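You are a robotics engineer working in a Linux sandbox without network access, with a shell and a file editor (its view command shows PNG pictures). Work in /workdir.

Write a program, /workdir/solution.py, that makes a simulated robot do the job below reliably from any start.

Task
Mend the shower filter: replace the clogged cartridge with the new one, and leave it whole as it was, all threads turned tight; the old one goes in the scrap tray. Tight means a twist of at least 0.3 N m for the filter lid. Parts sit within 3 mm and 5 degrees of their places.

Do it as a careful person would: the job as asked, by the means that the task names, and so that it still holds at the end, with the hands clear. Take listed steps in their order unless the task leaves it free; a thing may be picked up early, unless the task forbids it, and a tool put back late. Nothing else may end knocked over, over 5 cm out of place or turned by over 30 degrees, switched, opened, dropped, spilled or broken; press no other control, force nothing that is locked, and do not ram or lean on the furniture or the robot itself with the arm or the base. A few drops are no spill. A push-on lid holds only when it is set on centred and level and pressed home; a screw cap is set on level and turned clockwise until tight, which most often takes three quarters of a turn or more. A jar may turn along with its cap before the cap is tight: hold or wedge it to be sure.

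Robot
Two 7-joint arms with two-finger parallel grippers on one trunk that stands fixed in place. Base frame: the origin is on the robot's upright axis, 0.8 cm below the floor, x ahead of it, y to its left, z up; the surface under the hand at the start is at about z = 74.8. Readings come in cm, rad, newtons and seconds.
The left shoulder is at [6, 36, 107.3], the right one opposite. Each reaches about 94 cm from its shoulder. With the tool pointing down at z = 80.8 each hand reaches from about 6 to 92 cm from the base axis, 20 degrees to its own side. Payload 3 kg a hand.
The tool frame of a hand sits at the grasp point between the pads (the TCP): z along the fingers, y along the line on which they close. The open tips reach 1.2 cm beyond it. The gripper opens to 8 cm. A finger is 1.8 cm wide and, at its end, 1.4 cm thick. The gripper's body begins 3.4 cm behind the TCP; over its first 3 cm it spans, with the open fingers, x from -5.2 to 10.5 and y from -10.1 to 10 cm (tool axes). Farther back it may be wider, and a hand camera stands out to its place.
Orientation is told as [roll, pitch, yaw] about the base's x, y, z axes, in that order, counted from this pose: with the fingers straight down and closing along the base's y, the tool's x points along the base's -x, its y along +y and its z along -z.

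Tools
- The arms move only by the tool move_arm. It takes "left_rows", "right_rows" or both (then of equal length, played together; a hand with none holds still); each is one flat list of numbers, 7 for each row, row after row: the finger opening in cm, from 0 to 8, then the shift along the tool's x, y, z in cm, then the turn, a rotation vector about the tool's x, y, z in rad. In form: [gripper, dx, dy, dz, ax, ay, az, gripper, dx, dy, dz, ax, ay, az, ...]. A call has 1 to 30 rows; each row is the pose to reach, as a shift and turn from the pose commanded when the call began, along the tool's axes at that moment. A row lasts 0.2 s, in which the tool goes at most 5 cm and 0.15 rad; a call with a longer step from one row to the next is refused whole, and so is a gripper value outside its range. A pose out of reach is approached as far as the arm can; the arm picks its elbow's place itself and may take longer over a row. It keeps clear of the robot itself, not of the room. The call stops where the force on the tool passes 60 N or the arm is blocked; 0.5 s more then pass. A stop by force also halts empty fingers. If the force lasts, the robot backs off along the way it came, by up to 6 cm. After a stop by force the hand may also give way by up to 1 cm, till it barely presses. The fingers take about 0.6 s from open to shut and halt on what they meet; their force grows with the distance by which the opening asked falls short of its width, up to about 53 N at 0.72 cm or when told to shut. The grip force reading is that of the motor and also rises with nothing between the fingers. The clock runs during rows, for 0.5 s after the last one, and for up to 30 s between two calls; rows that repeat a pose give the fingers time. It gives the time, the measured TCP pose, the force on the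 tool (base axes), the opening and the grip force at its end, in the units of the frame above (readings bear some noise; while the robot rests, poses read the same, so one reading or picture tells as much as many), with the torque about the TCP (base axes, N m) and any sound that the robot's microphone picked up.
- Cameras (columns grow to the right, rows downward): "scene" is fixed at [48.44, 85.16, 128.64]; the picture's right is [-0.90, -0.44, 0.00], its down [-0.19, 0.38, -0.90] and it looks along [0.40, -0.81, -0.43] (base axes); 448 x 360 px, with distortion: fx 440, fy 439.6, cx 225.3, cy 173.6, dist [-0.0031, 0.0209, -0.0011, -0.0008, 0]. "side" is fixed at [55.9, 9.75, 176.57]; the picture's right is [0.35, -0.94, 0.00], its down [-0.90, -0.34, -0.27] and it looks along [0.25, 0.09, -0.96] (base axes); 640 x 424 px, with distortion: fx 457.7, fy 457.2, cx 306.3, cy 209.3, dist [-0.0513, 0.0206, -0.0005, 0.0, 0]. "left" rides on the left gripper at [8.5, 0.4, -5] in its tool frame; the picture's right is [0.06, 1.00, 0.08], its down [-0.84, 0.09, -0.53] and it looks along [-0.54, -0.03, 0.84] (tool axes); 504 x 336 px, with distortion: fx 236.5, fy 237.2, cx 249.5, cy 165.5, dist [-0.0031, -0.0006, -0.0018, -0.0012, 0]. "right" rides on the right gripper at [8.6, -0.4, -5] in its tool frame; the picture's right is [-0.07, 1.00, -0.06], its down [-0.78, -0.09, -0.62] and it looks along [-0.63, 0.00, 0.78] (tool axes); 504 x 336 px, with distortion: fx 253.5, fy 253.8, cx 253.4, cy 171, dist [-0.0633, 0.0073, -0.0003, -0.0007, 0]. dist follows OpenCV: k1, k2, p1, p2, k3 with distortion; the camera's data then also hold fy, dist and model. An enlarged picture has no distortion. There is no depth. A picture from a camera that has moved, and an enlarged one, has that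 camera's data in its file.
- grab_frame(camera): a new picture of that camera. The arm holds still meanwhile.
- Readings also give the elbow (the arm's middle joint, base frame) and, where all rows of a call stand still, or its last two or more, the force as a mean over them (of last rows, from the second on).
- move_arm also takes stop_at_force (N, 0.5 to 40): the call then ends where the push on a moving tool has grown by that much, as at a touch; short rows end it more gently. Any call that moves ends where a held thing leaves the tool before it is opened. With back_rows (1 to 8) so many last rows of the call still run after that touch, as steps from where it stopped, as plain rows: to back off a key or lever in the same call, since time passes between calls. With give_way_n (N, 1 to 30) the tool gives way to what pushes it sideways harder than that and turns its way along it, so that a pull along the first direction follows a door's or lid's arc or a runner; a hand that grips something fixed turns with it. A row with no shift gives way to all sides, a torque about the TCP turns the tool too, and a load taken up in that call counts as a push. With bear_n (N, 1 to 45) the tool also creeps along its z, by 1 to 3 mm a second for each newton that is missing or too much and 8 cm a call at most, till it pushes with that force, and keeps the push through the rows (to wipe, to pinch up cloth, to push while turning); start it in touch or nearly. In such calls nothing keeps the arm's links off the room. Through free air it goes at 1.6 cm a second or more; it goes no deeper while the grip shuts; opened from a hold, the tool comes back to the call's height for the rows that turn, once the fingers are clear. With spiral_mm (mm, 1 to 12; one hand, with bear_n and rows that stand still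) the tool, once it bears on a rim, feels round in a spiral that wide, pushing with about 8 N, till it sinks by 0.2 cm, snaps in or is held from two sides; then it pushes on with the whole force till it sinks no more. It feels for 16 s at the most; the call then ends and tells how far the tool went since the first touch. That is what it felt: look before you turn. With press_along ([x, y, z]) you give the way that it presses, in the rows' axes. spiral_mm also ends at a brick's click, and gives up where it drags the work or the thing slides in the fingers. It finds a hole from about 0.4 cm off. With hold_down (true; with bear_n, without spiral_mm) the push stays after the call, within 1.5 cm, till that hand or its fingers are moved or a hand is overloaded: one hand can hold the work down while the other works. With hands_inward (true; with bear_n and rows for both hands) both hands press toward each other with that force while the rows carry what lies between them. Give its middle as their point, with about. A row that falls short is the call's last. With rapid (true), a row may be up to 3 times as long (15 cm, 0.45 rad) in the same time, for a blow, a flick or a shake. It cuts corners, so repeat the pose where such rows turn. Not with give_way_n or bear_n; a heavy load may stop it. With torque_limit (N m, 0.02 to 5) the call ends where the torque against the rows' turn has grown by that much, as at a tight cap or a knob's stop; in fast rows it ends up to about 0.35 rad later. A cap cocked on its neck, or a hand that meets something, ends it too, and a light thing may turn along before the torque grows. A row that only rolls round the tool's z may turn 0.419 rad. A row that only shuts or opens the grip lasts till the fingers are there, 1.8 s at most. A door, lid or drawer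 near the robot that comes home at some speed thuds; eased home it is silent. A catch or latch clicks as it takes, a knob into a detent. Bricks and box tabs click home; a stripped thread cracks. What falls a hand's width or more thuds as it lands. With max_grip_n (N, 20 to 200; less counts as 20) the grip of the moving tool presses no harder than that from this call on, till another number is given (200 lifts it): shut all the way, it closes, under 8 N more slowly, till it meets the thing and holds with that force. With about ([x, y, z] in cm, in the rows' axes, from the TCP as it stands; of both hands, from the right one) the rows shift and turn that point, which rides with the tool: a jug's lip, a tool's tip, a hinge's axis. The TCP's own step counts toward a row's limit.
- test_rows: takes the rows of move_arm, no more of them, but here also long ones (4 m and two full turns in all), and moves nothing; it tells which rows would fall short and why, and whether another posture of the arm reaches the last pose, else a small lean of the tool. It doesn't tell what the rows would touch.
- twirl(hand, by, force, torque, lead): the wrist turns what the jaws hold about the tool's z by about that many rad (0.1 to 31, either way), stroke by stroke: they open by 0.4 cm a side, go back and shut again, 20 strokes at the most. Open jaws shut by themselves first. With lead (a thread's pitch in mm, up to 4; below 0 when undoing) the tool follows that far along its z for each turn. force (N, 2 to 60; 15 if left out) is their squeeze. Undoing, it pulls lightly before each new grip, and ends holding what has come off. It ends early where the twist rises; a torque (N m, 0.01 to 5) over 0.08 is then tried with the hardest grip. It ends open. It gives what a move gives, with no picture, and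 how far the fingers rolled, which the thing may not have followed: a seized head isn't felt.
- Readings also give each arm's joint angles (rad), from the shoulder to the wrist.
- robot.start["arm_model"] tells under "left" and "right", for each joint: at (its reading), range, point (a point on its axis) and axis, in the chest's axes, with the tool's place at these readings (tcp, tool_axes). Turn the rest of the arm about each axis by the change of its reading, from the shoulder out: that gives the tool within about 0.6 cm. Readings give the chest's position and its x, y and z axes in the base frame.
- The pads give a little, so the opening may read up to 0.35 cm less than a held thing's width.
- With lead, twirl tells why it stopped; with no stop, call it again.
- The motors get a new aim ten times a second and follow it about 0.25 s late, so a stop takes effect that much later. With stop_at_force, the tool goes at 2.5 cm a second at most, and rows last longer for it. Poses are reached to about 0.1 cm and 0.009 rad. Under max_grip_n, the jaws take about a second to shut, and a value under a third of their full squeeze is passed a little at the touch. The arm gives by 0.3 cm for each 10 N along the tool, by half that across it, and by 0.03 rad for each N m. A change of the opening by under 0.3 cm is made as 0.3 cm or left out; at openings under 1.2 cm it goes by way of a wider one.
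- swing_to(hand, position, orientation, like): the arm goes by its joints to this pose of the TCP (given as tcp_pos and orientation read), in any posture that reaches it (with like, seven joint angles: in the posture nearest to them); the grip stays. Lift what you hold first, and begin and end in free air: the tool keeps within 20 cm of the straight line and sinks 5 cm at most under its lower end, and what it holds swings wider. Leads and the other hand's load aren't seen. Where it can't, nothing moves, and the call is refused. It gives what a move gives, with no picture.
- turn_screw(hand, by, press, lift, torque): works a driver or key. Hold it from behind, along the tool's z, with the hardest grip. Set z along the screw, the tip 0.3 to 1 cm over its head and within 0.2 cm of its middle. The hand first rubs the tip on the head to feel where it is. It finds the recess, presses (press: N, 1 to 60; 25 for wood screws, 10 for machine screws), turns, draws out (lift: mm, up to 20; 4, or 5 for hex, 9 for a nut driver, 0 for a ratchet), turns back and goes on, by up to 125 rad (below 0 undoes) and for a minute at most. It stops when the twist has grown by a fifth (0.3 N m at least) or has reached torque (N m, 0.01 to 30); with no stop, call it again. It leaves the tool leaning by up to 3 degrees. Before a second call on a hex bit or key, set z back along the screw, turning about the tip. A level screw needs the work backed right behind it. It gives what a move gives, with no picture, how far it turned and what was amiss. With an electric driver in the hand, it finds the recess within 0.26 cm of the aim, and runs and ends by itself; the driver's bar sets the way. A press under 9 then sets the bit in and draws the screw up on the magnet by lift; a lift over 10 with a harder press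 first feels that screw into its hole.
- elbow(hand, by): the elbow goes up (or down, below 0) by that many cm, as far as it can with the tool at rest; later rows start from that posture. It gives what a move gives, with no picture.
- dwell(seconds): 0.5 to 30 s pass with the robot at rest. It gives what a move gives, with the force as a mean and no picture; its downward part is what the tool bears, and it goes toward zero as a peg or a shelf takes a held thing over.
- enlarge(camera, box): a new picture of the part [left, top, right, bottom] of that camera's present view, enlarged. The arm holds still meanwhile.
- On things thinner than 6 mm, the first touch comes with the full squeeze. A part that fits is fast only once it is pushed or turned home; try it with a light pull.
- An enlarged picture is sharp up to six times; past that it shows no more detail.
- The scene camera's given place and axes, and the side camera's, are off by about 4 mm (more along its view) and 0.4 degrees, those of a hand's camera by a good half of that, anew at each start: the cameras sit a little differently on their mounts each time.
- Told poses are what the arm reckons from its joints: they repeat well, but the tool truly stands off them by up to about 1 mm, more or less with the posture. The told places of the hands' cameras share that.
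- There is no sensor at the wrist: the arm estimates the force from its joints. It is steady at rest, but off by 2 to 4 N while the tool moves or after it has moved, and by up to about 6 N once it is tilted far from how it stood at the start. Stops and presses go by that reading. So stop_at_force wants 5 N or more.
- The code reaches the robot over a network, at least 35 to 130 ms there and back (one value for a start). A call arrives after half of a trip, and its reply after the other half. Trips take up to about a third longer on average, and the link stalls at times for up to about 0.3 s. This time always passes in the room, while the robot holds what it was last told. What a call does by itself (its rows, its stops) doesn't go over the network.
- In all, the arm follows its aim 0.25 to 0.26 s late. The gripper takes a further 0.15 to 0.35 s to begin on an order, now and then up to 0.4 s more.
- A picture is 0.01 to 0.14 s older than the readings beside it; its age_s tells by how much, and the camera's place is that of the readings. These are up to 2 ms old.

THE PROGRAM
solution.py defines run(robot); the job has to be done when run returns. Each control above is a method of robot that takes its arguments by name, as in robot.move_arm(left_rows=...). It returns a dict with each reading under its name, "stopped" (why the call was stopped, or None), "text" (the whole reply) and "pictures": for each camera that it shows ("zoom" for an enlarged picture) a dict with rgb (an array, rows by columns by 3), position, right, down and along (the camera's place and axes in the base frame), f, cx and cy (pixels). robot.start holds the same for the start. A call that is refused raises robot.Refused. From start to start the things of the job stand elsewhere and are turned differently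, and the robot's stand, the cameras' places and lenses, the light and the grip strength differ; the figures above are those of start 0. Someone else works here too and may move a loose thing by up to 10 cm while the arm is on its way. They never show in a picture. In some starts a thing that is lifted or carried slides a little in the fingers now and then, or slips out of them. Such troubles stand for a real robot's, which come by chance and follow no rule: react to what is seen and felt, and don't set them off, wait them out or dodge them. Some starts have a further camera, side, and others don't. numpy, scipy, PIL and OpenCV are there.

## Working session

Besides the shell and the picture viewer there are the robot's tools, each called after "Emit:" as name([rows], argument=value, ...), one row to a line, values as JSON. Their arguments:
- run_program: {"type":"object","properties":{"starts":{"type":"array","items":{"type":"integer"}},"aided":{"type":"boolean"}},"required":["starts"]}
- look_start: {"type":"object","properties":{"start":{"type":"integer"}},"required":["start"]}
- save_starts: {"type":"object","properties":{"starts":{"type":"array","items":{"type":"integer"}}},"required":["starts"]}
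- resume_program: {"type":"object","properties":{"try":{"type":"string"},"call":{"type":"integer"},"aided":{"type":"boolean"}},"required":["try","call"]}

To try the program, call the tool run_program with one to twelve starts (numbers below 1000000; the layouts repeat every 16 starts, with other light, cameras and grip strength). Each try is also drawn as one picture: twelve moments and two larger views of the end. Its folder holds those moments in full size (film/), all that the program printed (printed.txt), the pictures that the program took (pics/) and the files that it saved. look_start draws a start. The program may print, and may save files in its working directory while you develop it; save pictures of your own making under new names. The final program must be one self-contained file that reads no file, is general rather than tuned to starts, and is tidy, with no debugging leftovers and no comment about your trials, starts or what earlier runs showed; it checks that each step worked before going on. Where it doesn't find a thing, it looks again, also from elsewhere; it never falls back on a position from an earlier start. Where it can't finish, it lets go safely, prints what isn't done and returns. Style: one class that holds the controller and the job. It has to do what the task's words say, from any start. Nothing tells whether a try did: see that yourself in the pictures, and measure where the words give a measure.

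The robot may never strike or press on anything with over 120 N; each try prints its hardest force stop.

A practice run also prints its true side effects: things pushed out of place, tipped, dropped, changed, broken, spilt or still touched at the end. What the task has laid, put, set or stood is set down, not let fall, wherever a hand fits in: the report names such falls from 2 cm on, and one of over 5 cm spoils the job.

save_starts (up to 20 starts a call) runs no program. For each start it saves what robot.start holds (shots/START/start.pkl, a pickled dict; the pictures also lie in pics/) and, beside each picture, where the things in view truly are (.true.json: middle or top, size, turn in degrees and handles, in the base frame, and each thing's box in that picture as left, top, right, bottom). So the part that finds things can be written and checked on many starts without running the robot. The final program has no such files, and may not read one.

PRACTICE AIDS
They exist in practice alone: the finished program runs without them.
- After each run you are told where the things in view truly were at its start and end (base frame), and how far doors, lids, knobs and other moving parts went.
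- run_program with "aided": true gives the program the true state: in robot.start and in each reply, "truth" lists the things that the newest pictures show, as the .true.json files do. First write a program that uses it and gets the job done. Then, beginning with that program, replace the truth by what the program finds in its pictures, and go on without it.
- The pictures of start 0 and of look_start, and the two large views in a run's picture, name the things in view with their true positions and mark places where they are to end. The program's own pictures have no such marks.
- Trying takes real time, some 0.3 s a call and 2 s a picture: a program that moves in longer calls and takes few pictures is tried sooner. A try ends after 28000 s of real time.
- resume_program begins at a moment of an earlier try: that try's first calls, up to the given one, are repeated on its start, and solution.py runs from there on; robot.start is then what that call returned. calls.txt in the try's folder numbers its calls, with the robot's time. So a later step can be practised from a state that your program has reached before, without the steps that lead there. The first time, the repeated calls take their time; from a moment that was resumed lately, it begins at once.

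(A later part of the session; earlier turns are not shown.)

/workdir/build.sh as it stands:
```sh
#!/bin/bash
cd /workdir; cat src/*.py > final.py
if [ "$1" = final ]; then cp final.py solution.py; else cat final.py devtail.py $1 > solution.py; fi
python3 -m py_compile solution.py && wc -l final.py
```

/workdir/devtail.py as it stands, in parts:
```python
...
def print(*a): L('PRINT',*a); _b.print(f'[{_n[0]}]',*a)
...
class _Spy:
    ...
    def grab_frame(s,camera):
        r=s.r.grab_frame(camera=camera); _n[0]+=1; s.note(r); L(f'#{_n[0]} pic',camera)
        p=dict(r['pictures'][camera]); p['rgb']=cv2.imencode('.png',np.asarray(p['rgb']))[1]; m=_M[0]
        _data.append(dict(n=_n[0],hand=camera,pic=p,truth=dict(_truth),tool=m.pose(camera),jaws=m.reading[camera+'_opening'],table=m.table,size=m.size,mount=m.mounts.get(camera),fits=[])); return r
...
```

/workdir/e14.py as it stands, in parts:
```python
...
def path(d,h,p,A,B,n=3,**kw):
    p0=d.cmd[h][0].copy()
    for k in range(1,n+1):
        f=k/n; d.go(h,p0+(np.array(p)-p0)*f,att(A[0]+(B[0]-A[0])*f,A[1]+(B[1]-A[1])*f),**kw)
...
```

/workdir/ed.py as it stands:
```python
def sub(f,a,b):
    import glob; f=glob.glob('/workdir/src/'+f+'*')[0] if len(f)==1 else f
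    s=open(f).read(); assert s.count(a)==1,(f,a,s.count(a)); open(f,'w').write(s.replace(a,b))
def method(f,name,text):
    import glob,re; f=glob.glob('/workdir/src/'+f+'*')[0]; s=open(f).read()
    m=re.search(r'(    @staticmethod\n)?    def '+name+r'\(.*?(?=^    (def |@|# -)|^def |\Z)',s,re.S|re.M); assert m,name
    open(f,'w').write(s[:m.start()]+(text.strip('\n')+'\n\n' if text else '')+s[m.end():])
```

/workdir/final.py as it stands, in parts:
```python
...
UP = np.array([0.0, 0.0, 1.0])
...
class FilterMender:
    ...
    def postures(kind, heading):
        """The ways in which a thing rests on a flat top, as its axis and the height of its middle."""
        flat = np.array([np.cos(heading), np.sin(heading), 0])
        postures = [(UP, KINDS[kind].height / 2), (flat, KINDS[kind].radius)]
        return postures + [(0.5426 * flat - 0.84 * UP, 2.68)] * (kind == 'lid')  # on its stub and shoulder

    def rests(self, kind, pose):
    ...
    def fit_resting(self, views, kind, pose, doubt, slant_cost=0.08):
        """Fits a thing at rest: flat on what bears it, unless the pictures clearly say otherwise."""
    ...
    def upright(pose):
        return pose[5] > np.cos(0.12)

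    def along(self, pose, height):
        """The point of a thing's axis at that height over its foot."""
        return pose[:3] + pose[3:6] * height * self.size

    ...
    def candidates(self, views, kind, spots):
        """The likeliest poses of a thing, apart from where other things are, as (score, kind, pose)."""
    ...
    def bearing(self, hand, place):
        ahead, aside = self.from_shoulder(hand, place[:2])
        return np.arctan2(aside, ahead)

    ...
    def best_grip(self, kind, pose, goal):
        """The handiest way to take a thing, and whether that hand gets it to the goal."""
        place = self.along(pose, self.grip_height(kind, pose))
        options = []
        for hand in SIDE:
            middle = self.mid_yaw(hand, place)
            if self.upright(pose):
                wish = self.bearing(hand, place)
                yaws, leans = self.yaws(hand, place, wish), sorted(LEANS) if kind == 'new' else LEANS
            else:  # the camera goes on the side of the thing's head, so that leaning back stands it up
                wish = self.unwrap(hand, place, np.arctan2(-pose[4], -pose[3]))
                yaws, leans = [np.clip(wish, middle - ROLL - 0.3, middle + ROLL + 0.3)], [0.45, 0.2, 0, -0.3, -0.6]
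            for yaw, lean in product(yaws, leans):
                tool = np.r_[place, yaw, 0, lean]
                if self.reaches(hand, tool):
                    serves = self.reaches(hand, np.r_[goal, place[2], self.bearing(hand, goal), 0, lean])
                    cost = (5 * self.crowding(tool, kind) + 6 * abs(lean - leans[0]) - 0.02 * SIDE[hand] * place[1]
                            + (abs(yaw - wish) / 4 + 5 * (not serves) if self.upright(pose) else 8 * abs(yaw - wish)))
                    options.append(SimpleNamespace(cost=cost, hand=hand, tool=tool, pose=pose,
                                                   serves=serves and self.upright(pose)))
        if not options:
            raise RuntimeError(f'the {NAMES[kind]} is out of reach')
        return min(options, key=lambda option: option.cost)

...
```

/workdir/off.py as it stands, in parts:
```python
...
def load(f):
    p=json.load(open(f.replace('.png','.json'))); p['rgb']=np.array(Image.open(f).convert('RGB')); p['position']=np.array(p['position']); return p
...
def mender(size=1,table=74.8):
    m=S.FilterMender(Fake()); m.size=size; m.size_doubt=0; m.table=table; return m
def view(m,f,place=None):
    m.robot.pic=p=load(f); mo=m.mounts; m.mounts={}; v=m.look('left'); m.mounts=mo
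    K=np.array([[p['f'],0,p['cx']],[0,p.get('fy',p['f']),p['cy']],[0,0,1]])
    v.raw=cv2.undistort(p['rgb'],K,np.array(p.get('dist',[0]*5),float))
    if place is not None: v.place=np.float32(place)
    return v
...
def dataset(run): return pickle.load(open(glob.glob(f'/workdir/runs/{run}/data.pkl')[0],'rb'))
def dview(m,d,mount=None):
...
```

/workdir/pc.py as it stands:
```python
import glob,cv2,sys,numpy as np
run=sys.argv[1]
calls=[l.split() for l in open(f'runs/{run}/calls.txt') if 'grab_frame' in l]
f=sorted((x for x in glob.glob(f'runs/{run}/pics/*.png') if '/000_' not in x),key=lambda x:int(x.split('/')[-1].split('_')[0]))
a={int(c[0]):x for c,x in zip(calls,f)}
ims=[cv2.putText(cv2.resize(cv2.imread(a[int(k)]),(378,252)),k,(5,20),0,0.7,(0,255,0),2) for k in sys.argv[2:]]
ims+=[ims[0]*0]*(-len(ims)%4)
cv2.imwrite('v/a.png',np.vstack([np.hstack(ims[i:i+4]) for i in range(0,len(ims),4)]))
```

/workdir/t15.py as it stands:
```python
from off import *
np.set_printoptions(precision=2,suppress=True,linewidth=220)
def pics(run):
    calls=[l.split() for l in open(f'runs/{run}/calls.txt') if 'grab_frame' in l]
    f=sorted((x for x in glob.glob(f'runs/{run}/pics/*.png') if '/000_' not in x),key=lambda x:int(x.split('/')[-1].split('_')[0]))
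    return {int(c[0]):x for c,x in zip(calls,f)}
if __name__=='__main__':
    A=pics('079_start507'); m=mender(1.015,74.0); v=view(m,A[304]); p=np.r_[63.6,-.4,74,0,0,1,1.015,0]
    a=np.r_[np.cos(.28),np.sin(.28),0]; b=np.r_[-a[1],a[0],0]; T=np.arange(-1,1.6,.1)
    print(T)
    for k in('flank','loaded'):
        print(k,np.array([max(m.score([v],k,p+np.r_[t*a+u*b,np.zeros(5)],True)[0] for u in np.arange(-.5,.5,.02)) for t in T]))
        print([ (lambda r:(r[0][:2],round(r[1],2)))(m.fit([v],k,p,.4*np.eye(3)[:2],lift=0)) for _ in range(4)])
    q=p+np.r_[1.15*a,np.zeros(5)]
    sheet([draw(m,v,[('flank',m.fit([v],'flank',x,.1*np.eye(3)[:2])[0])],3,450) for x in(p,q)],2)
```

View /workdir/v/a.png

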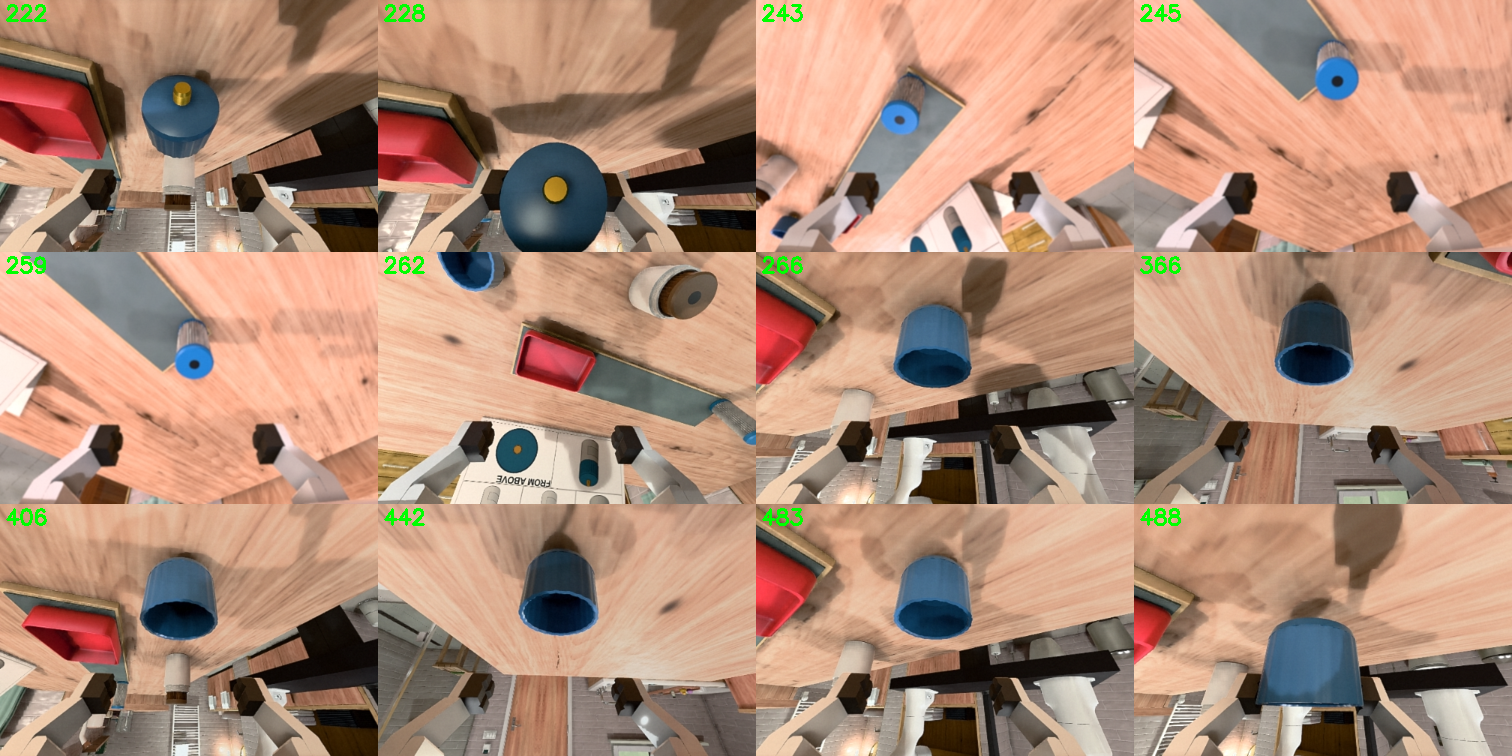

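```bash
cd /workdir && cat > t20.py <<'E'
from off import *
import os,sys
from t15 import pics
np.set_printoptions(precision=1,suppress=True,linewidth=200)
if not os.path.exists('lidpairs.pkl'):
    C=[]
    for f in sorted(glob.glob('runs/0[4-7]*/data.pkl')):
        run=f.split('/')[1]
        try: D=dataset(run)
        except Exception: continue
        seen=set()
        for a,b in zip(D,D[1:]):
            t=b['truth'].get('filter lid'); h=b['truth'].get('filter housing')
            if not t or not h or t['n']!=b['n'] or a['hand']!=b['hand'] or b['n']-a['n']>3 or a['mount'] is None: continue
            if any(abs(d['tool'][2]-d['table']-22)>1 or np.linalg.norm(d['tool'][:2]-t['centre'][:2])>5.5 for d in(a,b)): continue
            if abs(a['tool'][3]-b['tool'][3])<1.5 or t['centre'][2]>a['table']+6 or tuple(t['centre']) in seen: continue
            seen.add(tuple(t['centre'])); C.append((run,a,b))
    pickle.dump(C,open('lidpairs.pkl','wb'))
C=pickle.load(open('lidpairs.pkl','rb')); bad=0
G=np.array(list(S.product(np.arange(-4,4.1,.5),repeat=2)))+.7
for run,a,b in C:
    m=mender(a['size'],a['table']); t=b['truth']['filter lid']; v=[dview(m,a),dview(m,b)]
    s,_,p=max(m.candidates(v,'lid',G+t['centre'][:2]),key=S.FIRST); tilt=np.degrees(np.arccos(p[5]))
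    if abs(tilt-t['tilt'])>15 or s<S.CLEAR: bad+=1; print(run,a['n'],t['centre'],t['tilt'],'-> %.2f'%s,m.along(p,2.9),round(tilt))
print(len(C),'pairs',bad,'bad')
A=pics('082_start529'); m=mender(.985,74.15)
for a,b in((248,250),(252,254),(279,281),(284,286),(348,350),(352,354),(378,380),(383,385),(419,421),(454,456),(459,461)):
    v=[view(m,A[a]),view(m,A[b])]
    if v[0].place[1]>0: continue
    s,_,p=max(m.candidates(v,'lid',G+[70,-14]),key=S.FIRST); print(a,'%.2f'%s,m.along(p,2.9),round(np.degrees(np.arccos(p[5]))),['%.2f'%m.fit_resting([view(m,A[k])],'lid',p,.6,.22)[1] for k in(266,366,406,442,483)])
E
cp final.py /tmp/final_old.py; (timeout 280 python3 t20.py) > /tmp/old.txt 2>&1; python3 - <<'E'
from ed import *
sub('b','''        return postures + [(0.5426 * flat - 0.84 * UP, 2.68)] * (kind == 'lid')  # on its stub and shoulder
''','''        upturned = [(0.5426 * flat - 0.84 * UP, 2.68), (-UP, 2.9)]  # on its stub and shoulder, or the stub alone
        return postures + upturned * (kind == 'lid')
''')
sub('e','''            if self.upright(pose):
                wish = self.bearing(hand, place)''','''            if self.upright(abs(pose)):  # on either end
                wish = self.bearing(hand, place)''')
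E
./build.sh final; awk 'length>120' final.py; cat /tmp/old.txt; echo NEW; timeout 280 python3 t20.py
```

```text
1253 final.py
63 pairs 0 bad
248 0.10 [ 71.4 -15.2  76.8] 147 ['0.04', '0.12', '0.13', '0.13', '0.05']
252 0.16 [ 72.9 -14.6  76.8] 147 ['0.02', '0.11', '0.14', '0.05', '0.02']
284 0.10 [ 71.4 -15.3  76.8] 147 ['0.04', '0.12', '0.13', '0.14', '0.05']
348 0.14 [ 73.  -15.3  78. ] 147 ['0.03', '0.09', '0.08', '0.06', '0.02']
352 0.10 [ 72.4 -14.9  76.8] 147 ['0.03', '0.14', '0.14', '0.07', '0.02']
383 0.14 [ 75.6 -18.1  77.1] 90 ['0.09', '0.11', '0.07', '0.08', '0.07']
459 0.14 [ 72.8 -14.9  76.8] 147 ['0.02', '0.06', '0.13', '0.09', '0.01']
NEW
63 pairs 0 bad
248 0.10 [ 71.4 -15.2  76.8] 147 ['0.04', '0.12', '0.13', '0.13', '0.05']
252 0.16 [ 72.9 -14.6  76.8] 147 ['0.02', '0.11', '0.14', '0.05', '0.02']
284 0.10 [ 71.4 -15.3  76.8] 147 ['0.04', '0.12', '0.13', '0.14', '0.05']
348 0.14 [ 73.  -15.3  78. ] 147 ['0.03', '0.09', '0.08', '0.06', '0.02']
352 0.10 [ 72.4 -14.9  76.8] 147 ['0.03', '0.14', '0.14', '0.07', '0.02']
383 0.14 [ 75.6 -18.1  77.1] 90 ['0.09', '0.11', '0.07', '0.08', '0.07']
459 0.14 [ 72.8 -14.9  76.8] 147 ['0.02', '0.06', '0.13', '0.09', '0.01']
```

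```bash
cd /workdir && cat > t21.py <<'E'
from t15 import *
np.set_printoptions(precision=1)
A=pics('082_start529'); m=mender(.985,74.15)
G=np.array(list(S.product(np.arange(62,76,.5),np.arange(-30,-15,.5))))
for a,b in((248,250),(252,254),(284,286),(348,350),(383,385),(459,461)):
    v=[view(m,A[a]),view(m,A[b])]
    s,_,p=max(m.candidates(v,'lid',G),key=S.FIRST); print(a,'%.2f'%s,m.along(p,2.9),round(np.degrees(np.arccos(p[5]))),['%.2f'%m.fit_resting([view(m,A[k])],'lid',p,.6,.22)[1] for k in(266,366,406,442,483)])
E
timeout 500 python3 t21.py; cat hook_209.py
```

```text
248 0.34 [ 73.  -22.9  77. ] 180 ['0.51', '0.57', '0.50', '0.55', '0.55']
252 0.33 [ 72.9 -22.8  77. ] 180 ['0.51', '0.57', '0.50', '0.55', '0.55']
284 0.35 [ 72.9 -22.9  77. ] 180 ['0.51', '0.57', '0.50', '0.55', '0.55']
348 0.35 [ 73.  -22.9  77.1] 180 ['0.51', '0.57', '0.50', '0.55', '0.55']
383 0.36 [ 73.  -22.9  77.1] 180 ['0.51', '0.57', '0.50', '0.55', '0.55']
459 0.34 [ 73.  -22.9  77. ] 180 ['0.51', '0.57', '0.50', '0.55', '0.55']
def _hook(m):
    m.table=74.12; m.size=0.975; m.size_doubt=0; m.home=np.array([80.27,11.22]); m.bench=80.27-14.5; m.tray=np.array([82.25,-8.04]); m.body='loaded'
    m.mounts={'right':np.array([[-.02,-.09,.07],[.0008,.0008,-.0051]]),'left':np.array([[-.23,.03,-.32],[.0005,-.0065,.0017]])}
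    m.let_go()
    a=m.attempt
    m.attempt=lambda step: True if m.stage<3 else a(step)
```

```bash
cd /workdir && cat > hook_529.py <<'E'
def _hook(m):
    m.table=74.12; m.size=0.975; m.size_doubt=0; m.home=np.array([80.27,11.22]); m.bench=80.27-14.5; m.tray=np.array([82.25,-8.04]); m.body='clogged'
    m.mounts={'right':np.zeros((2,3)),'left':np.zeros((2,3))}; m.bare=[np.array([65.8,0])]
    a=m.attempt
    m.attempt=lambda step: a(step) if step==m.open_filter else True
E
./build.sh hook_529.py
```

```text
1253 final.py
```

Emit:
resume_program(try="082_start529", call=234, aided=true)

```text
start 529: the program ran to its end; ended at 924 s after 144 calls; force stops 0; side effects: filter housing was pushed out of place; picture: runs/087_start529/film.png
truly, at the start (base frame, cm): new cartridge middle [77.6, 34.0, 80.0], turned 126.0 degrees; filter lid middle [80.3, 11.2, 85.1], turned 141.0 degrees; scrap tray top [82.5, -8.2, 75.7], turned 93.0 degrees; scrap tray middle [82.5, -8.2, 76.8], turned 93.0 degrees
truly, at the end (base frame, cm): new cartridge middle [77.6, 34.0, 80.0], turned 126.0 degrees; filter lid middle [64.6, -20.1, 77.0], turned -113.0 degrees; clogged cartridge middle [65.6, 0.3, 79.6], turned -101.0 degrees; scrap tray top [82.5, -8.2, 75.7], turned 93.0 degrees; filter housing middle [65.6, 0.3, 78.1], turned -101.0 degrees; shower filter kit board middle [82.5, 10.3, 74.8], turned -87.0 degrees; scrap tray middle [82.5, -8.2, 76.8], turned 93.0 degrees
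[28] Setback: the lid is not where it was.
[61] Setback: the lid has slipped out.
[144] The filter is mended.
```

```bash
cd /workdir && ./build.sh final; r=$(ls -d runs/*_start529 | tail -1); grep -v "^ *#" $r/log.txt | cut -c1-210 | grep -v "clogged\|resting new\|resting old" | head -60
```

```text
1253 final.py
> let_go
> take_stock
  cand 1 filter 0.22 [ 70.8 -22.3  77.1] 90| 0.20 [ 73.6 -23.   77.1] 90| 0.17 [ 71.7 -25.9  77.1] 90|
  cand 1 filter 0.24 [84.  34.6 77.1] 90| 0.23 [80.7 39.3 77.1] 90| 0.16 [ 67.4 -15.4  80.4] 0|
  = fit flank ([64.67 1.27 73.91 0.09 -0.10 0.99 0.97 3.31],0.32) truth@6 [65.6, 0.3] foot 74.2 tilt 0 yaw -101.0
  = fit flank ([63.32 2.39 72.44 0.00 0.00 1.00 0.97 3.31],0.25) truth@6 [65.6, 0.3] foot 74.2 tilt 0 yaw -101.0
  cand 2 filter 0.07 [65.6  0.2 80.3] 0| 0.04 [65.8 -2.  77. ] 90| 0.04 [64.3  0.9 77.1] 90|
 > find (lid) (<>,<>)
  cand 1 lid 0.41 [ 75.2 -23.5  76.7] 147| 0.37 [ 72.9 -22.9  76.9] 180| 0.29 [ 74.  -23.2  77. ] 90|
  cand 1 lid 0.35 [81.3 36.8 78.3] 90| 0.34 [81.8 35.6 78.3] 90| 0.19 [81.9 36.6 76.9] 180|
  cand 2 lid 0.36 [ 73.7 -23.6  76.9] 153| 0.34 [ 72.9 -22.8  77.1] 180| 0.32 [ 73.2 -21.5  76.6] 147|
 = find lid
 > find (new) (<>,<>)
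  cand 1 new 0.27 [ 68.1 -21.8  81.1] 12| 0.22 [ 69.8 -22.2  80. ] 0| 0.12 [64.1 -1.5 86.1] 36|
  cand 1 new 0.52 [78.4 34.3 78.8] 0| 0.45 [77.3 33.6 79.9] 0| 0.18 [79.3 34.9 77.5] 90|
  cand 2 new 0.48 [77.6 33.9 79.5] 0| 0.07 [80.  33.2 77.5] 90| 0.06 [80.  30.3 80. ] 0|
 = find new
 > red_box <>
 = red_box [82.56 -7.81]
 > red_box <>
 = red_box [82.67 -7.92]
> open_filter
 > take lid [64.27 -20.00]
  = fit_resting lid ([71.44 -22.46 79.07 0.47 -0.27 -0.84 0.97 0.00],0.21) truth@28 [72.8, -22.9] foot 74.2 tilt 180 yaw -119.0
PRINT Setback: the lid is not where it was.
> let_go
> take_stock
  cand 1 filter 0.23 [ 70.5 -22.1  77.1] 90| 0.20 [ 73.6 -23.1  77. ] 90| 0.17 [ 71.8 -25.9  77.1] 90|
  = fit flank ([66.65 1.63 74.27 -0.11 -0.11 0.99 0.97 3.65],0.27) truth@34 [65.6, 0.3] foot 74.2 tilt 0 yaw -101.0
  = fit flank ([65.67 0.58 74.26 0.00 0.00 1.00 0.97 3.65],0.39) truth@34 [65.6, 0.3] foot 74.2 tilt 0 yaw -101.0
  = fit flank ([69.82 -17.50 75.52 -0.21 0.15 0.97 0.97 0.00],0.20) truth@34 [65.6, 0.3] foot 74.2 tilt 0 yaw -101.0
  = fit flank ([69.79 -18.78 76.56 0.00 0.00 1.00 0.97 0.00],0.29) truth@34 [65.6, 0.3] foot 74.2 tilt 0 yaw -101.0
  cand 1 filter 0.25 [84.1 34.6 77.1] 90| 0.23 [81.  39.5 77.1] 90| 0.15 [80.7 35.1 77. ] 90|
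  = fit flank ([63.60 1.89 73.19 0.13 -0.11 0.99 0.97 4.11],0.23) truth@34 [65.6, 0.3] foot 74.2 tilt 0 yaw -101.0
  = fit flank ([63.32 2.49 72.45 0.00 0.00 1.00 0.97 4.11],0.24) truth@34 [65.6, 0.3] foot 74.2 tilt 0 yaw -101.0
  cand 2 filter 0.07 [65.6  0.2 80.3] 0| 0.05 [68.1  1.1 77.1] 90| 0.05 [65.6 -2.1 77.1] 90|
  = fit flank ([65.78 -0.43 74.91 -0.04 0.15 0.99 0.97 3.84],0.27) truth@39 [65.6, 0.3] foot 74.2 tilt 0 yaw -101.0
  = fit flank ([65.59 0.20 73.61 0.00 0.00 1.00 0.97 3.84],0.52) truth@39 [65.6, 0.3] foot 74.2 tilt 0 yaw -101.0
 > find (lid) (<>,<>)
  cand 1 lid 0.42 [ 75.3 -23.5  76.7] 147| 0.41 [ 69.6 -21.7  77.6] 144| 0.39 [ 73.  -22.9  76.9] 180|
  cand 1 lid 0.35 [82.6 37.5 77.1] 90| 0.35 [81.5 35.5 78.7] 90| 0.34 [86.4 39.2 76.7] 132|
  cand 2 lid 0.36 [ 72.9 -22.8  77. ] 180| 0.27 [ 72.6 -21.5  76.9] 146| 0.20 [ 72.3 -22.9  77. ] 90|
 = find lid
 > find (new) (<>,<>)
  cand 1 new 0.23 [ 69.8 -22.1  80. ] 0| 0.16 [ 68.3 -21.8  78.8] 0| 0.12 [62.9 -2.6 88.2] 36|
  cand 1 new 0.52 [78.5 34.4 78.8] 0| 0.44 [77.3 33.6 79.9] 0| 0.16 [79.5 35.  77.5] 90|
  cand 2 new 0.48 [77.6 33.8 79.5] 0| 0.07 [79.9 33.2 77.5] 90| 0.06 [80.1 30.4 80. ] 0|
 = find new
 > red_box <>
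 = red_box [82.79 -7.80]
 > red_box <>
 = red_box [82.65 -7.89]
> open_filter
 > take lid [64.27 -20.00]
  = fit_resting lid ([72.66 -22.82 79.95 0.00 0.00 -1.00 0.97 0.00],0.57) truth@55 [72.8, -22.9] foot 74.2 tilt 180 yaw -119.0
  > lift
   = fit lid ([72.56 -22.71 81.29 0.00 -0.00 -1.00 0.97 0.00],0.37) truth@60 [72.8, -22.8] foot 75.2 tilt 179 yaw -119.0
   = fit lid ([72.98 -22.72 81.25 -0.00 -0.00 -1.00 0.97 0.00],0.38) truth@60 [72.8, -22.8] foot 75.2 tilt 179 yaw -119.0
 > set_down [62.77 -14.00] 74.12
PRINT Setback: the lid has slipped out.
```

```bash
cd /workdir && ./build.sh final && cp -r src src_088 && md5sum solution.py
```

```text
1253 final.py
96a6ba866f88a85b1ce732aaa36d5183  solution.py
```

Emit:
run_program(starts=[540,541,542,543,544,545,546,547,548,549,550,551], aided=false)

```text
start 540: the program ran to its end; ended at 1407 s after 615 calls; force stops 0; side effects: none; picture: runs/088_start540/film.png
truly, at the start (base frame, cm): new cartridge middle [77.1, 31.0, 80.8], turned 141.0 degrees; filter lid middle [79.7, 14.2, 85.8], turned -74.0 degrees; scrap tray top [83.2, -5.8, 76.4], turned 100.0 degrees; filter housing middle [79.7, 14.2, 80.1], turned -74.0 degrees; shower filter kit board middle [82.0, 11.6, 75.5], turned -85.0 degrees
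truly, at the end (base frame, cm): new cartridge middle [79.9, 14.1, 81.6], turned -88.0 degrees; filter lid middle [79.8, 14.1, 85.8], turned -76.0 degrees; clogged cartridge middle [83.4, -5.6, 81.2], turned -96.0 degrees; scrap tray top [83.2, -5.8, 76.4], turned 100.0 degrees; filter housing middle [79.8, 14.1, 80.1], turned -72.0 degrees; shower filter kit board middle [82.0, 11.6, 75.5], turned -85.0 degrees; scrap tray middle [83.2, -5.8, 77.5], turned 100.0 degrees
Setback: the lid is not where it was.
Setback: the old cartridge has slid to the fingertips.
Setback: the new cartridge has slipped out.
Setback: the new cartridge is not where it was.
The lid has taken a twist of 1.17 N m.
The filter is mended.

start 541: the program ran to its end; ended at 1252 s after 576 calls; force stops 0; side effects: none; picture: runs/088_start541/film.png
truly, at the start (base frame, cm): new cartridge middle [80.1, 28.1, 80.6], turned -60.0 degrees; filter lid middle [79.2, 7.5, 85.8], turned -95.0 degrees; scrap tray top [81.4, -11.6, 76.1], turned 91.0 degrees; scrap tray middle [81.4, -11.6, 77.2], turned 91.0 degrees
truly, at the end (base frame, cm): new cartridge middle [79.3, 7.4, 81.5], turned -64.0 degrees; filter lid middle [79.3, 7.5, 85.8], turned -107.0 degrees; clogged cartridge middle [81.3, -11.4, 81.0], turned -92.0 degrees; scrap tray top [81.4, -11.6, 76.1], turned 91.0 degrees; filter housing middle [79.3, 7.5, 79.9], turned -96.0 degrees; scrap tray middle [81.4, -11.6, 77.2], turned 91.0 degrees; shower filter kit board middle [82.1, 6.5, 75.1], turned -89.0 degrees
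Setback: the lid has slipped out.
Setback: the lid is not where it was.
The lid has taken a twist of 1.08 N m.
The filter is mended.

start 542: the program ran to its end; ended at 1098 s after 531 calls; force stops 0; side effects: none; picture: runs/088_start542/film.png
truly, at the start (base frame, cm): new cartridge middle [75.0, 29.7, 79.5], turned 92.0 degrees; filter lid middle [77.9, 11.1, 84.3], turned -71.0 degrees; scrap tray top [81.5, -5.4, 75.3], turned 99.0 degrees; scrap tray middle [81.5, -5.4, 76.5], turned 99.0 degrees; filter housing middle [77.9, 11.1, 78.8], turned -71.0 degrees
truly, at the end (base frame, cm): new cartridge middle [78.1, 11.0, 80.3], turned 92.0 degrees; filter lid middle [78.1, 11.0, 84.3], turned -26.0 degrees; clogged cartridge middle [81.1, -5.5, 79.9], turned -54.0 degrees; scrap tray top [81.5, -5.4, 75.3], turned 99.0 degrees; filter housing middle [78.1, 11.0, 78.8], turned -37.0 degrees; shower filter kit board middle [81.2, 10.4, 74.3], turned -85.0 degrees; scrap tray middle [81.5, -5.4, 76.5], turned 99.0 degrees
The lid has taken a twist of 1.19 N m.
The filter is mended.

start 543: the program ran to its end; ended at 3711 s after 1372 calls; force stops 0; side effects: filter lid on the floor; filter housing was pushed out of place; picture: runs/088_start543/film.png
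truly, at the start (base frame, cm): new cartridge middle [79.7, 21.4, 80.2], turned -60.0 degrees; filter lid middle [78.8, -2.4, 85.2], turned 175.0 degrees; scrap tray top [81.2, -18.9, 76.1], turned 95.0 degrees; scrap tray middle [81.2, -18.9, 77.2], turned 95.0 degrees; filter housing middle [78.8, -2.4, 79.6], turned -107.0 degrees
truly, at the end (base frame, cm): new cartridge middle [63.3, -0.6, 79.8], turned -60.0 degrees; filter lid middle [13.6, -17.0, 7.1], turned 21.0 degrees; clogged cartridge middle [81.9, -19.0, 80.6], turned -109.0 degrees; scrap tray top [81.2, -18.9, 76.1], turned 95.0 degrees; scrap tray middle [81.2, -18.9, 77.2], turned 95.0 degrees; filter housing middle [63.2, -0.6, 78.4], turned -110.0 degrees
Setback: the lid has slipped out.
Setback: the lid is not to be seen.
Setback: the lid is not to be seen.
Setback: the lid is not to be seen.
Setback: the lid is not to be seen.
Setback: the lid is not to be seen.
Setback: the lid is not to be seen.
Setback: the lid is not to be seen.
Setback: the lid is not to be seen.
Setback: the lid is not to be seen.
Setback: the lid is not to be seen.
Setback: the lid is not to be seen.
Not done: screwing the lid tight, putting the filter back.

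start 544: the program ran to its end; ended at 2814 s after 1080 calls; force stops 0; side effects: filter lid on the floor; filter housing was pushed out of place; picture: runs/088_start544/film.png
truly, at the start (base frame, cm): new cartridge middle [74.9, 33.3, 80.8], turned -83.0 degrees; filter lid middle [78.9, 15.1, 86.1], turned -121.0 degrees; scrap tray top [82.0, -5.0, 76.4], turned 97.0 degrees; scrap tray middle [82.0, -5.0, 77.6], turned 97.0 degrees
truly, at the end (base frame, cm): new cartridge middle [64.3, 0.4, 80.4], turned -83.0 degrees; filter lid middle [-20.8, -66.0, 3.5], turned -135.0 degrees; clogged cartridge middle [82.6, -4.7, 81.2], turned -90.0 degrees; scrap tray top [82.0, -5.0, 76.4], turned 97.0 degrees; shower filter kit board middle [81.0, 12.8, 75.4], turned -83.0 degrees; filter housing middle [64.4, 0.3, 78.9], turned -71.0 degrees; scrap tray middle [82.0, -5.0, 77.6], turned 97.0 degrees
Setback: the lid has slipped out.
Setback: the lid has slipped out.
Setback: the lid has slipped out.
Setback: the lid is not to be seen.
Setback: the lid is not to be seen.
Setback: the lid is not to be seen.
Setback: the lid is not to be seen.
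Setback: the lid is not to be seen.
Setback: the lid is not to be seen.
Setback: the lid is not to be seen.
Setback: the lid is not to be seen.
Setback: the lid is not to be seen.
Not done: screwing the lid tight, putting the filter back.

start 545: the program ran to its end; ended at 987 s after 463 calls; force stops 0; side effects: none; picture: runs/088_start545/film.png
truly, at the start (base frame, cm): new cartridge middle [77.6, 34.0, 80.0], turned 126.0 degrees; filter lid middle [80.3, 11.2, 85.1], turned 141.0 degrees; scrap tray top [82.5, -8.2, 75.7], turned 93.0 degrees; scrap tray middle [82.5, -8.2, 76.8], turned 93.0 degrees; filter housing middle [80.3, 11.2, 79.3], turned -101.0 degrees
truly, at the end (base frame, cm): new cartridge middle [80.6, 11.2, 80.8], turned 116.0 degrees; filter lid middle [80.5, 11.2, 84.9], turned -74.0 degrees; clogged cartridge middle [82.2, -8.3, 80.4], turned -118.0 degrees; scrap tray top [82.5, -8.2, 75.7], turned 93.0 degrees; filter housing middle [80.5, 11.2, 79.3], turned -111.0 degrees; shower filter kit board middle [82.5, 10.3, 74.8], turned -87.0 degrees; scrap tray middle [82.5, -8.2, 76.8], turned 93.0 degrees
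The lid has taken a twist of 1.31 N m.
The filter is mended.

start 546: the program ran to its end; ended at 1163 s after 554 calls; force stops 0; side effects: none; picture: runs/088_start546/film.png
truly, at the start (base frame, cm): new cartridge middle [82.5, 22.1, 80.6], turned -123.0 degrees; filter lid middle [80.1, 5.9, 85.3], turned -106.0 degrees; scrap tray top [84.3, -12.0, 76.5], turned 87.0 degrees; scrap tray middle [84.3, -12.0, 77.7], turned 87.0 degrees
truly, at the end (base frame, cm): new cartridge middle [80.3, 5.8, 81.4], turned -131.0 degrees; filter lid middle [80.2, 5.8, 85.3], turned -64.0 degrees; clogged cartridge middle [85.0, -11.6, 81.0], turned -126.0 degrees; scrap tray top [84.3, -12.0, 76.5], turned 87.0 degrees; filter housing middle [80.2, 5.8, 79.9], turned -116.0 degrees; scrap tray middle [84.3, -12.0, 77.7], turned 87.0 degrees
The lid has taken a twist of 1.10 N m.
The filter is mended.

start 547: the program ran to its end; ended at 1349 s after 598 calls; force stops 0; side effects: none; picture: runs/088_start547/film.png
truly, at the start (base frame, cm): new cartridge middle [77.5, 32.2, 79.8], turned -42.0 degrees; filter lid middle [80.3, 14.0, 84.2], turned -85.0 degrees; scrap tray top [84.3, -2.3, 75.9], turned 97.0 degrees; scrap tray middle [84.3, -2.3, 76.9], turned 97.0 degrees
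truly, at the end (base frame, cm): new cartridge middle [80.4, 14.0, 80.5], turned -47.0 degrees; filter lid middle [80.3, 14.0, 84.2], turned -29.0 degrees; clogged cartridge middle [84.3, -2.0, 80.1], turned -120.0 degrees; scrap tray top [84.3, -2.3, 75.9], turned 97.0 degrees; filter housing middle [80.3, 14.0, 79.1], turned -92.0 degrees; shower filter kit board middle [82.7, 13.7, 74.9], turned -84.0 degrees
Setback: the old cartridge has slid to the fingertips.
Setback: the lid is not where it was.
The lid has taken a twist of 1.19 N m.
The filter is mended.

start 548: the program ran to its end; ended at 1068 s after 521 calls; force stops 0; side effects: none; picture: runs/088_start548/film.png
truly, at the start (base frame, cm): new cartridge middle [75.3, 31.4, 80.3], turned -102.0 degrees; filter lid middle [80.3, 11.8, 85.5], turned 15.0 degrees; scrap tray top [83.8, -3.6, 75.9], turned 97.0 degrees; scrap tray middle [83.8, -3.6, 77.0], turned 97.0 degrees; filter housing middle [80.3, 11.8, 79.6], turned -76.0 degrees
truly, at the end (base frame, cm): new cartridge middle [80.4, 11.8, 81.2], turned -117.0 degrees; filter lid middle [80.3, 11.8, 85.4], turned -61.0 degrees; clogged cartridge middle [83.7, -3.5, 80.7], turned -110.0 degrees; scrap tray top [83.8, -3.6, 75.9], turned 97.0 degrees; filter housing middle [80.3, 11.8, 79.6], turned -90.0 degrees; shower filter kit board middle [81.3, 14.1, 75.0], turned -83.0 degrees
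The lid has taken a twist of 1.25 N m.
The filter is mended.

start 549: the program ran to its end; ended at 1250 s after 571 calls; force stops 0; side effects: none; picture: runs/088_start549/film.png
truly, at the start (base frame, cm): new cartridge middle [79.8, 30.0, 79.4], turned -106.0 degrees; filter lid middle [79.2, 4.7, 84.8], turned 161.0 degrees; scrap tray top [82.2, -10.7, 74.9], turned 85.0 degrees; scrap tray middle [82.2, -10.7, 76.0], turned 85.0 degrees; filter housing middle [79.2, 4.7, 78.6], turned -91.0 degrees
truly, at the end (base frame, cm): new cartridge middle [79.2, 4.4, 80.2], turned -115.0 degrees; filter lid middle [79.2, 4.4, 84.6], turned -96.0 degrees; clogged cartridge middle [81.8, -10.5, 79.8], turned -108.0 degrees; scrap tray top [82.2, -10.7, 74.9], turned 85.0 degrees; scrap tray middle [82.2, -10.7, 76.0], turned 85.0 degrees; filter housing middle [79.2, 4.4, 78.6], turned -105.0 degrees; shower filter kit board middle [82.8, 5.9, 73.9], turned -89.0 degrees
Setback: the lid is not where it was.
The lid has taken a twist of 0.81 N m.
The filter is mended.

start 550: the program ran to its end; ended at 1096 s after 497 calls; force stops 0; side effects: none; picture: runs/088_start550/film.png
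truly, at the start (base frame, cm): new cartridge middle [76.8, 35.2, 80.9], turned 50.0 degrees; filter lid middle [80.2, 11.2, 85.9], turned -70.0 degrees; scrap tray top [83.8, -4.3, 76.5], turned 98.0 degrees; filter housing middle [80.2, 11.2, 80.1], turned -70.0 degrees; scrap tray middle [83.8, -4.3, 77.6], turned 98.0 degrees; shower filter kit board middle [82.6, 12.6, 75.5], turned -84.0 degrees
truly, at the end (base frame, cm): new cartridge middle [80.4, 11.3, 81.7], turned 24.0 degrees; filter lid middle [80.3, 11.4, 85.9], turned -69.0 degrees; clogged cartridge middle [84.0, -4.1, 81.3], turned -102.0 degrees; scrap tray top [83.8, -4.3, 76.5], turned 98.0 degrees; filter housing middle [80.3, 11.4, 80.1], turned -95.0 degrees; shower filter kit board middle [82.6, 12.6, 75.5], turned -84.0 degrees; scrap tray middle [83.8, -4.3, 77.6], turned 98.0 degrees
Setback: the lid has slipped out.
The lid has taken a twist of 0.91 N m.
The filter is mended.

start 551: the program ran to its end; ended at 1079 s after 506 calls; force stops 0; side effects: none; picture: runs/088_start551/film.png
truly, at the start (base frame, cm): new cartridge middle [76.7, 28.5, 79.3], turned 9.0 degrees; filter lid middle [77.9, 3.6, 84.2], turned 36.0 degrees; scrap tray top [82.1, -13.1, 75.2], turned 104.0 degrees; filter housing middle [77.9, 3.6, 78.6], turned -88.0 degrees; shower filter kit board middle [81.5, 6.0, 74.1], turned -87.0 degrees; scrap tray middle [82.1, -13.1, 76.4], turned 104.0 degrees
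truly, at the end (base frame, cm): new cartridge middle [78.1, 3.8, 80.1], turned 7.0 degrees; filter lid middle [78.0, 3.8, 84.1], turned 1.0 degrees; clogged cartridge middle [81.9, -13.1, 79.7], turned -87.0 degrees; scrap tray top [82.1, -13.1, 75.2], turned 104.0 degrees; scrap tray middle [82.1, -13.1, 76.4], turned 104.0 degrees; filter housing middle [78.0, 3.8, 78.6], turned -92.0 degrees; shower filter kit board middle [81.5, 6.0, 74.1], turned -87.0 degrees
The lid has taken a twist of 0.89 N m.
The filter is mended.
```

```bash
cd /workdir; for r in 543 544; do echo $r; grep grab_frame runs/088_start$r/calls.txt | awk '$1>150&&$1<520{printf "%s ",$1}'; echo; done
```

```text
543
166 169 171 175 180 181 189 213 216 218 222 227 228 231 235 238 241 244 251 252 257 277 280 283 289 290 293 295 298 300 302 304 307 309 312 314 318 319 322 324 326 328 331 333 336 338 342 343 346 348 351 353 356 358 362 363 366 368 370 372 374 376 379 381 385 386 389 391 394 396 399 401 404 406 409 411 415 416 419 421 424 426 429 431 433 435 439 440 443 445 448 450 452 454 457 459 463 464 467 469 471 473 476 478 480 482 486 487 490 492 495 497 500 502 504 506 509 511 515 516 519 
544
173 176 178 182 187 188 196 221 224 226 230 235 236 239 243 246 249 252 260 261 265 286 289 296 297 300 302 305 307 310 313 316 322 323 326 328 331 333 336 339 342 348 349 352 354 356 358 361 363 366 368 371 373 377 378 381 383 387 388 391 393 396 398 400 402 406 407 410 412 414 416 419 421 423 425 429 430 433 435 437 439 442 444 446 448 451 453 457 458 461 463 467 468 471 473 476 478 480 482 485 487 491 492 495 497 500 502 504 506 509 511 515 516 519 
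```

View /workdir/runs/088_start544/film.png

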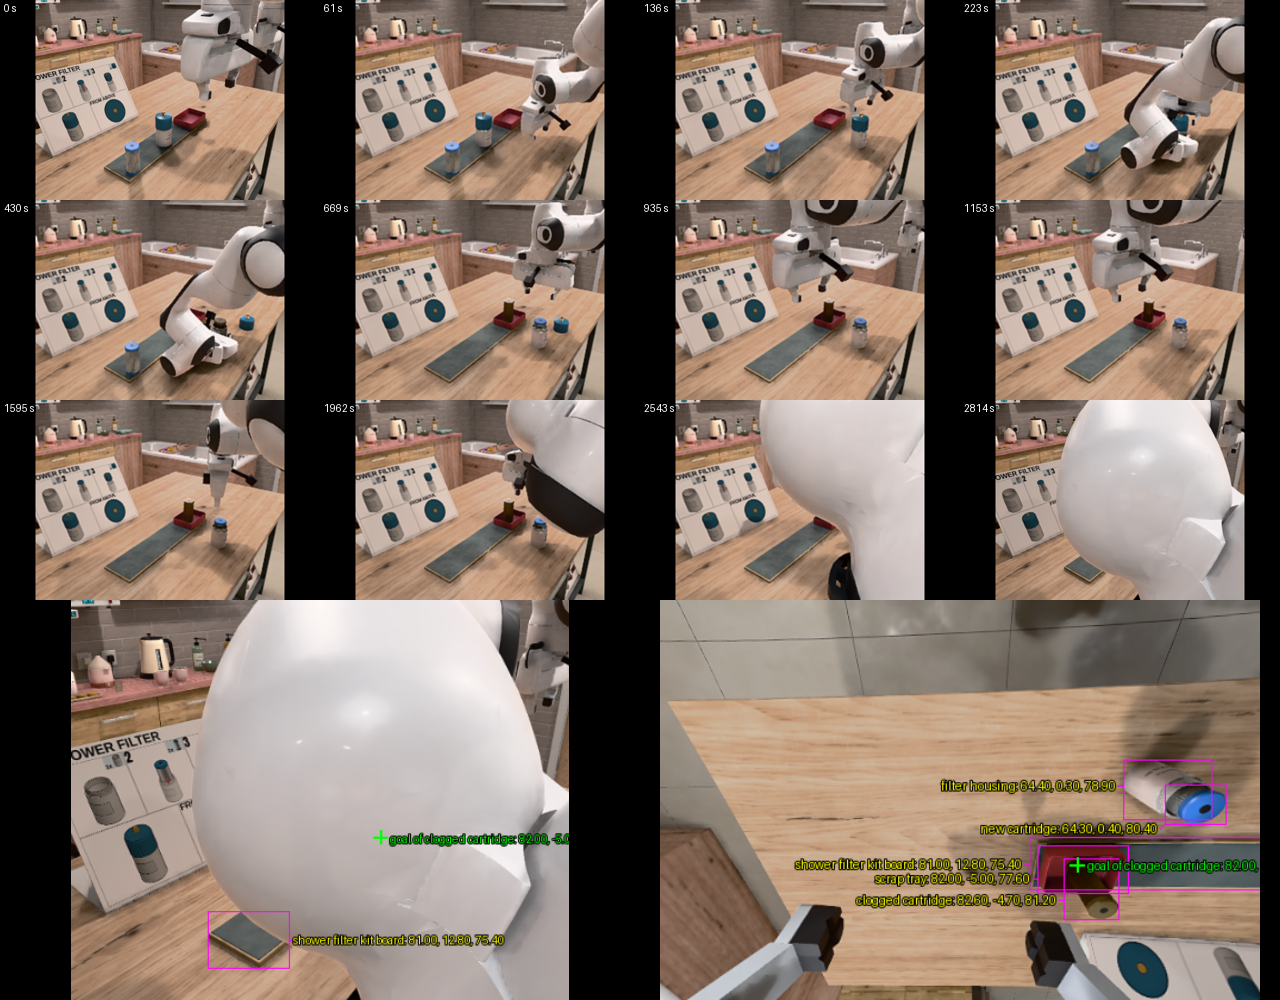

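```bash
cd /workdir && sed -n '280,290p' runs/088_start543/calls.txt | awk '{printf "%s(%s) ",$1,$2}'; echo; sed -n '286,297p;316,323p;339,349p' runs/088_start544/calls.txt | awk '{printf "%s(%s) ",$1,$2}'; python3 pc.py 088_start543 280 283 289 290 && cp v/a.png v/b.png && python3 pc.py 088_start544 289 296 316 322 339 342 348 349 && python3 -c "
import cv2,numpy as np
cv2.imwrite('v/a.png',np.vstack([cv2.imread('v/b.png'),cv2.imread('v/a.png')]))"
cat > probe2.py <<'E'
import numpy as np
def run(robot):
    s=robot.start
    print(s['text'][:100],'...',s['stopped'],[l for l in s['text'].split('\n') if 'sound' in l.lower() or 'thud' in l])
    print({k:np.round(s[k],3).tolist() for k in ('right_tcp_pos','right_orientation','right_opening')})
    for i in range(7):
        T={}
        for c in ('scene',):
            r=robot.grab_frame(camera=c)
            for t in r['truth']:
                if t.get('name') in ('filter lid',): T[t['name']]=t
        print(r.get('t'),[(t['centre'],t['tilt'],t['yaw']) for t in T.values()])
E
cp probe2.py solution.py
```

```text
280(575.3) 281(577.2) 282(578.4) 283(578.5) 284(582.2) 285(584.4) 286(587.8) 287(589.8) 288(591.8) 289(592.0) 290(592.1) 
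286(570.0) 287(571.0) 288(573.5) 289(573.6) 290(575.8) 291(576.9) 292(578.3) 293(582.1) 294(584.0) 295(586.0) 296(586.1) 297(586.2) 316(643.4) 317(644.9) 318(647.3) 319(650.8) 320(652.8) 321(654.8) 322(654.8) 323(654.9) 339(709.7) 340(712.0) 341(713.1) 342(713.2) 343(716.3) 344(718.3) 345(721.4) 346(723.4) 347(725.4) 348(725.4) 349(725.5) 
```

View /workdir/v/a.png

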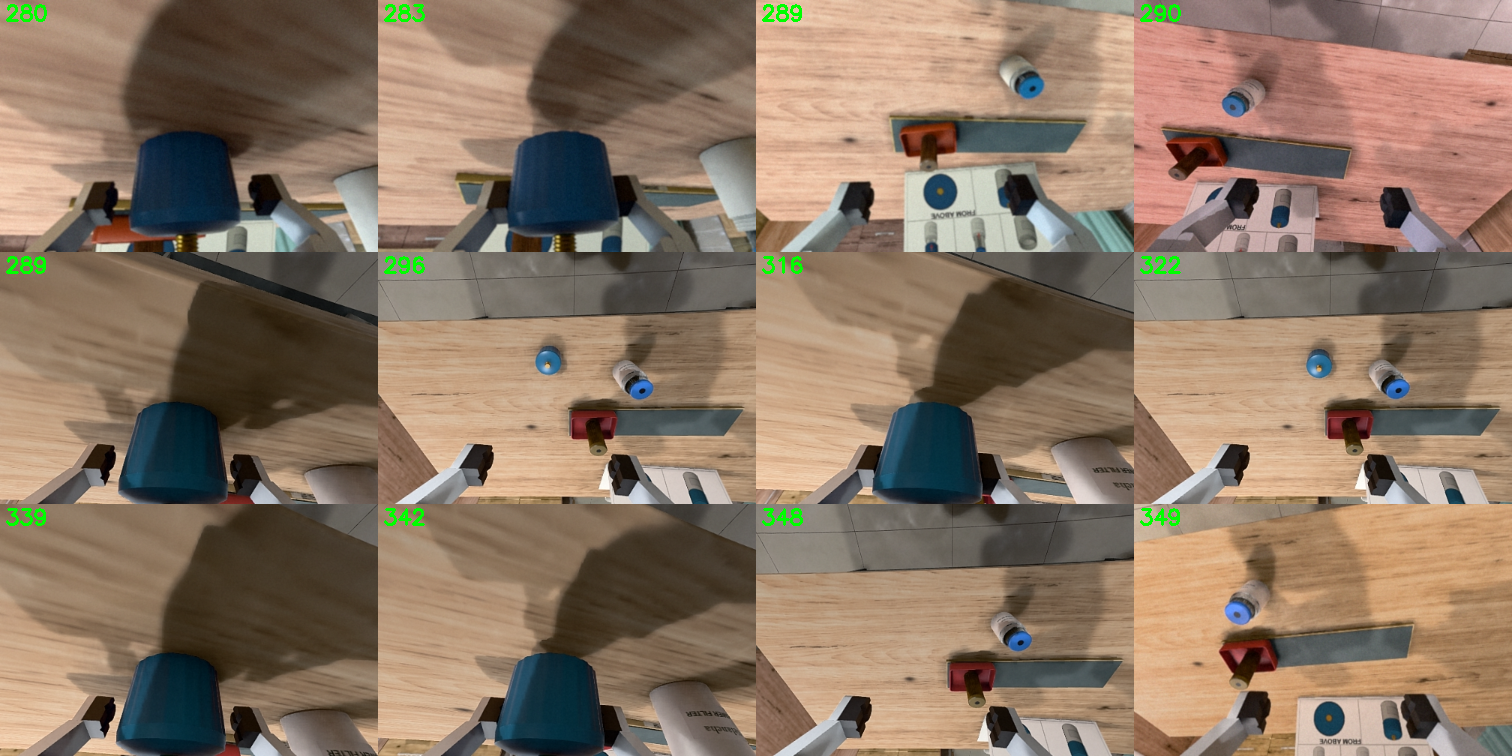

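Emit:
resume_program(try="088_start543", call=284, aided=true)

```text
start 543: the program ran to its end; ended at 583 s after 7 calls; force stops 0; side effects: filter lid on the floor; filter housing was pushed out of place; picture: runs/089_start543/film.png
truly, at the start (base frame, cm): new cartridge middle [79.7, 21.4, 80.2], turned -60.0 degrees; filter lid middle [78.8, -2.4, 85.2], turned 175.0 degrees; scrap tray top [81.2, -18.9, 76.1], turned 95.0 degrees; scrap tray middle [81.2, -18.9, 77.2], turned 95.0 degrees; filter housing middle [78.8, -2.4, 79.6], turned -107.0 degrees
truly, at the end (base frame, cm): new cartridge middle [63.3, -0.6, 79.8], turned -60.0 degrees; filter lid middle [14.0, -17.1, 7.2], turned 18.0 degrees; clogged cartridge middle [81.9, -19.0, 80.6], turned -109.0 degrees; scrap tray top [81.2, -18.9, 76.1], turned 95.0 degrees; filter housing middle [63.2, -0.6, 78.4], turned -110.0 degrees; scrap tray middle [81.2, -18.9, 77.2], turned 95.0 degrees; shower filter kit board middle [82.6, -2.5, 75.2], turned -94.0 degrees; filter leaflet middle [105.4, -5.9, 87.8], turned -87.0 degrees
t: 582.2
left_tcp_pos: [62.2, 31.05, 105.53]
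left_orientation: [-0.005, 0.005, -0.007]
left_force: [ ... stopped in row 15 (right hand): the held thing left the tool; the commanded pose is now the measured one []
{'right_tcp_pos': [62.97, -9.94, 87.59], 'right_orientation': [-0.002, -0.302, 0.281], 'right_opening': 4.22}
None [([35.1, -14.3, 37.0], 158, 17.0)]
None [([28.2, -15.2, 10.0], 17, 178.0)]
None [([23.6, -15.8, 16.4], 51, 173.0)]
None [([16.9, -16.6, 9.1], 145, 18.0)]
None [([14.3, -17.3, 7.2], 160, 16.0)]
None [([13.5, -17.8, 7.3], 137, 11.0)]
None [([14.2, -17.2, 7.3], 157, 17.0)]
```

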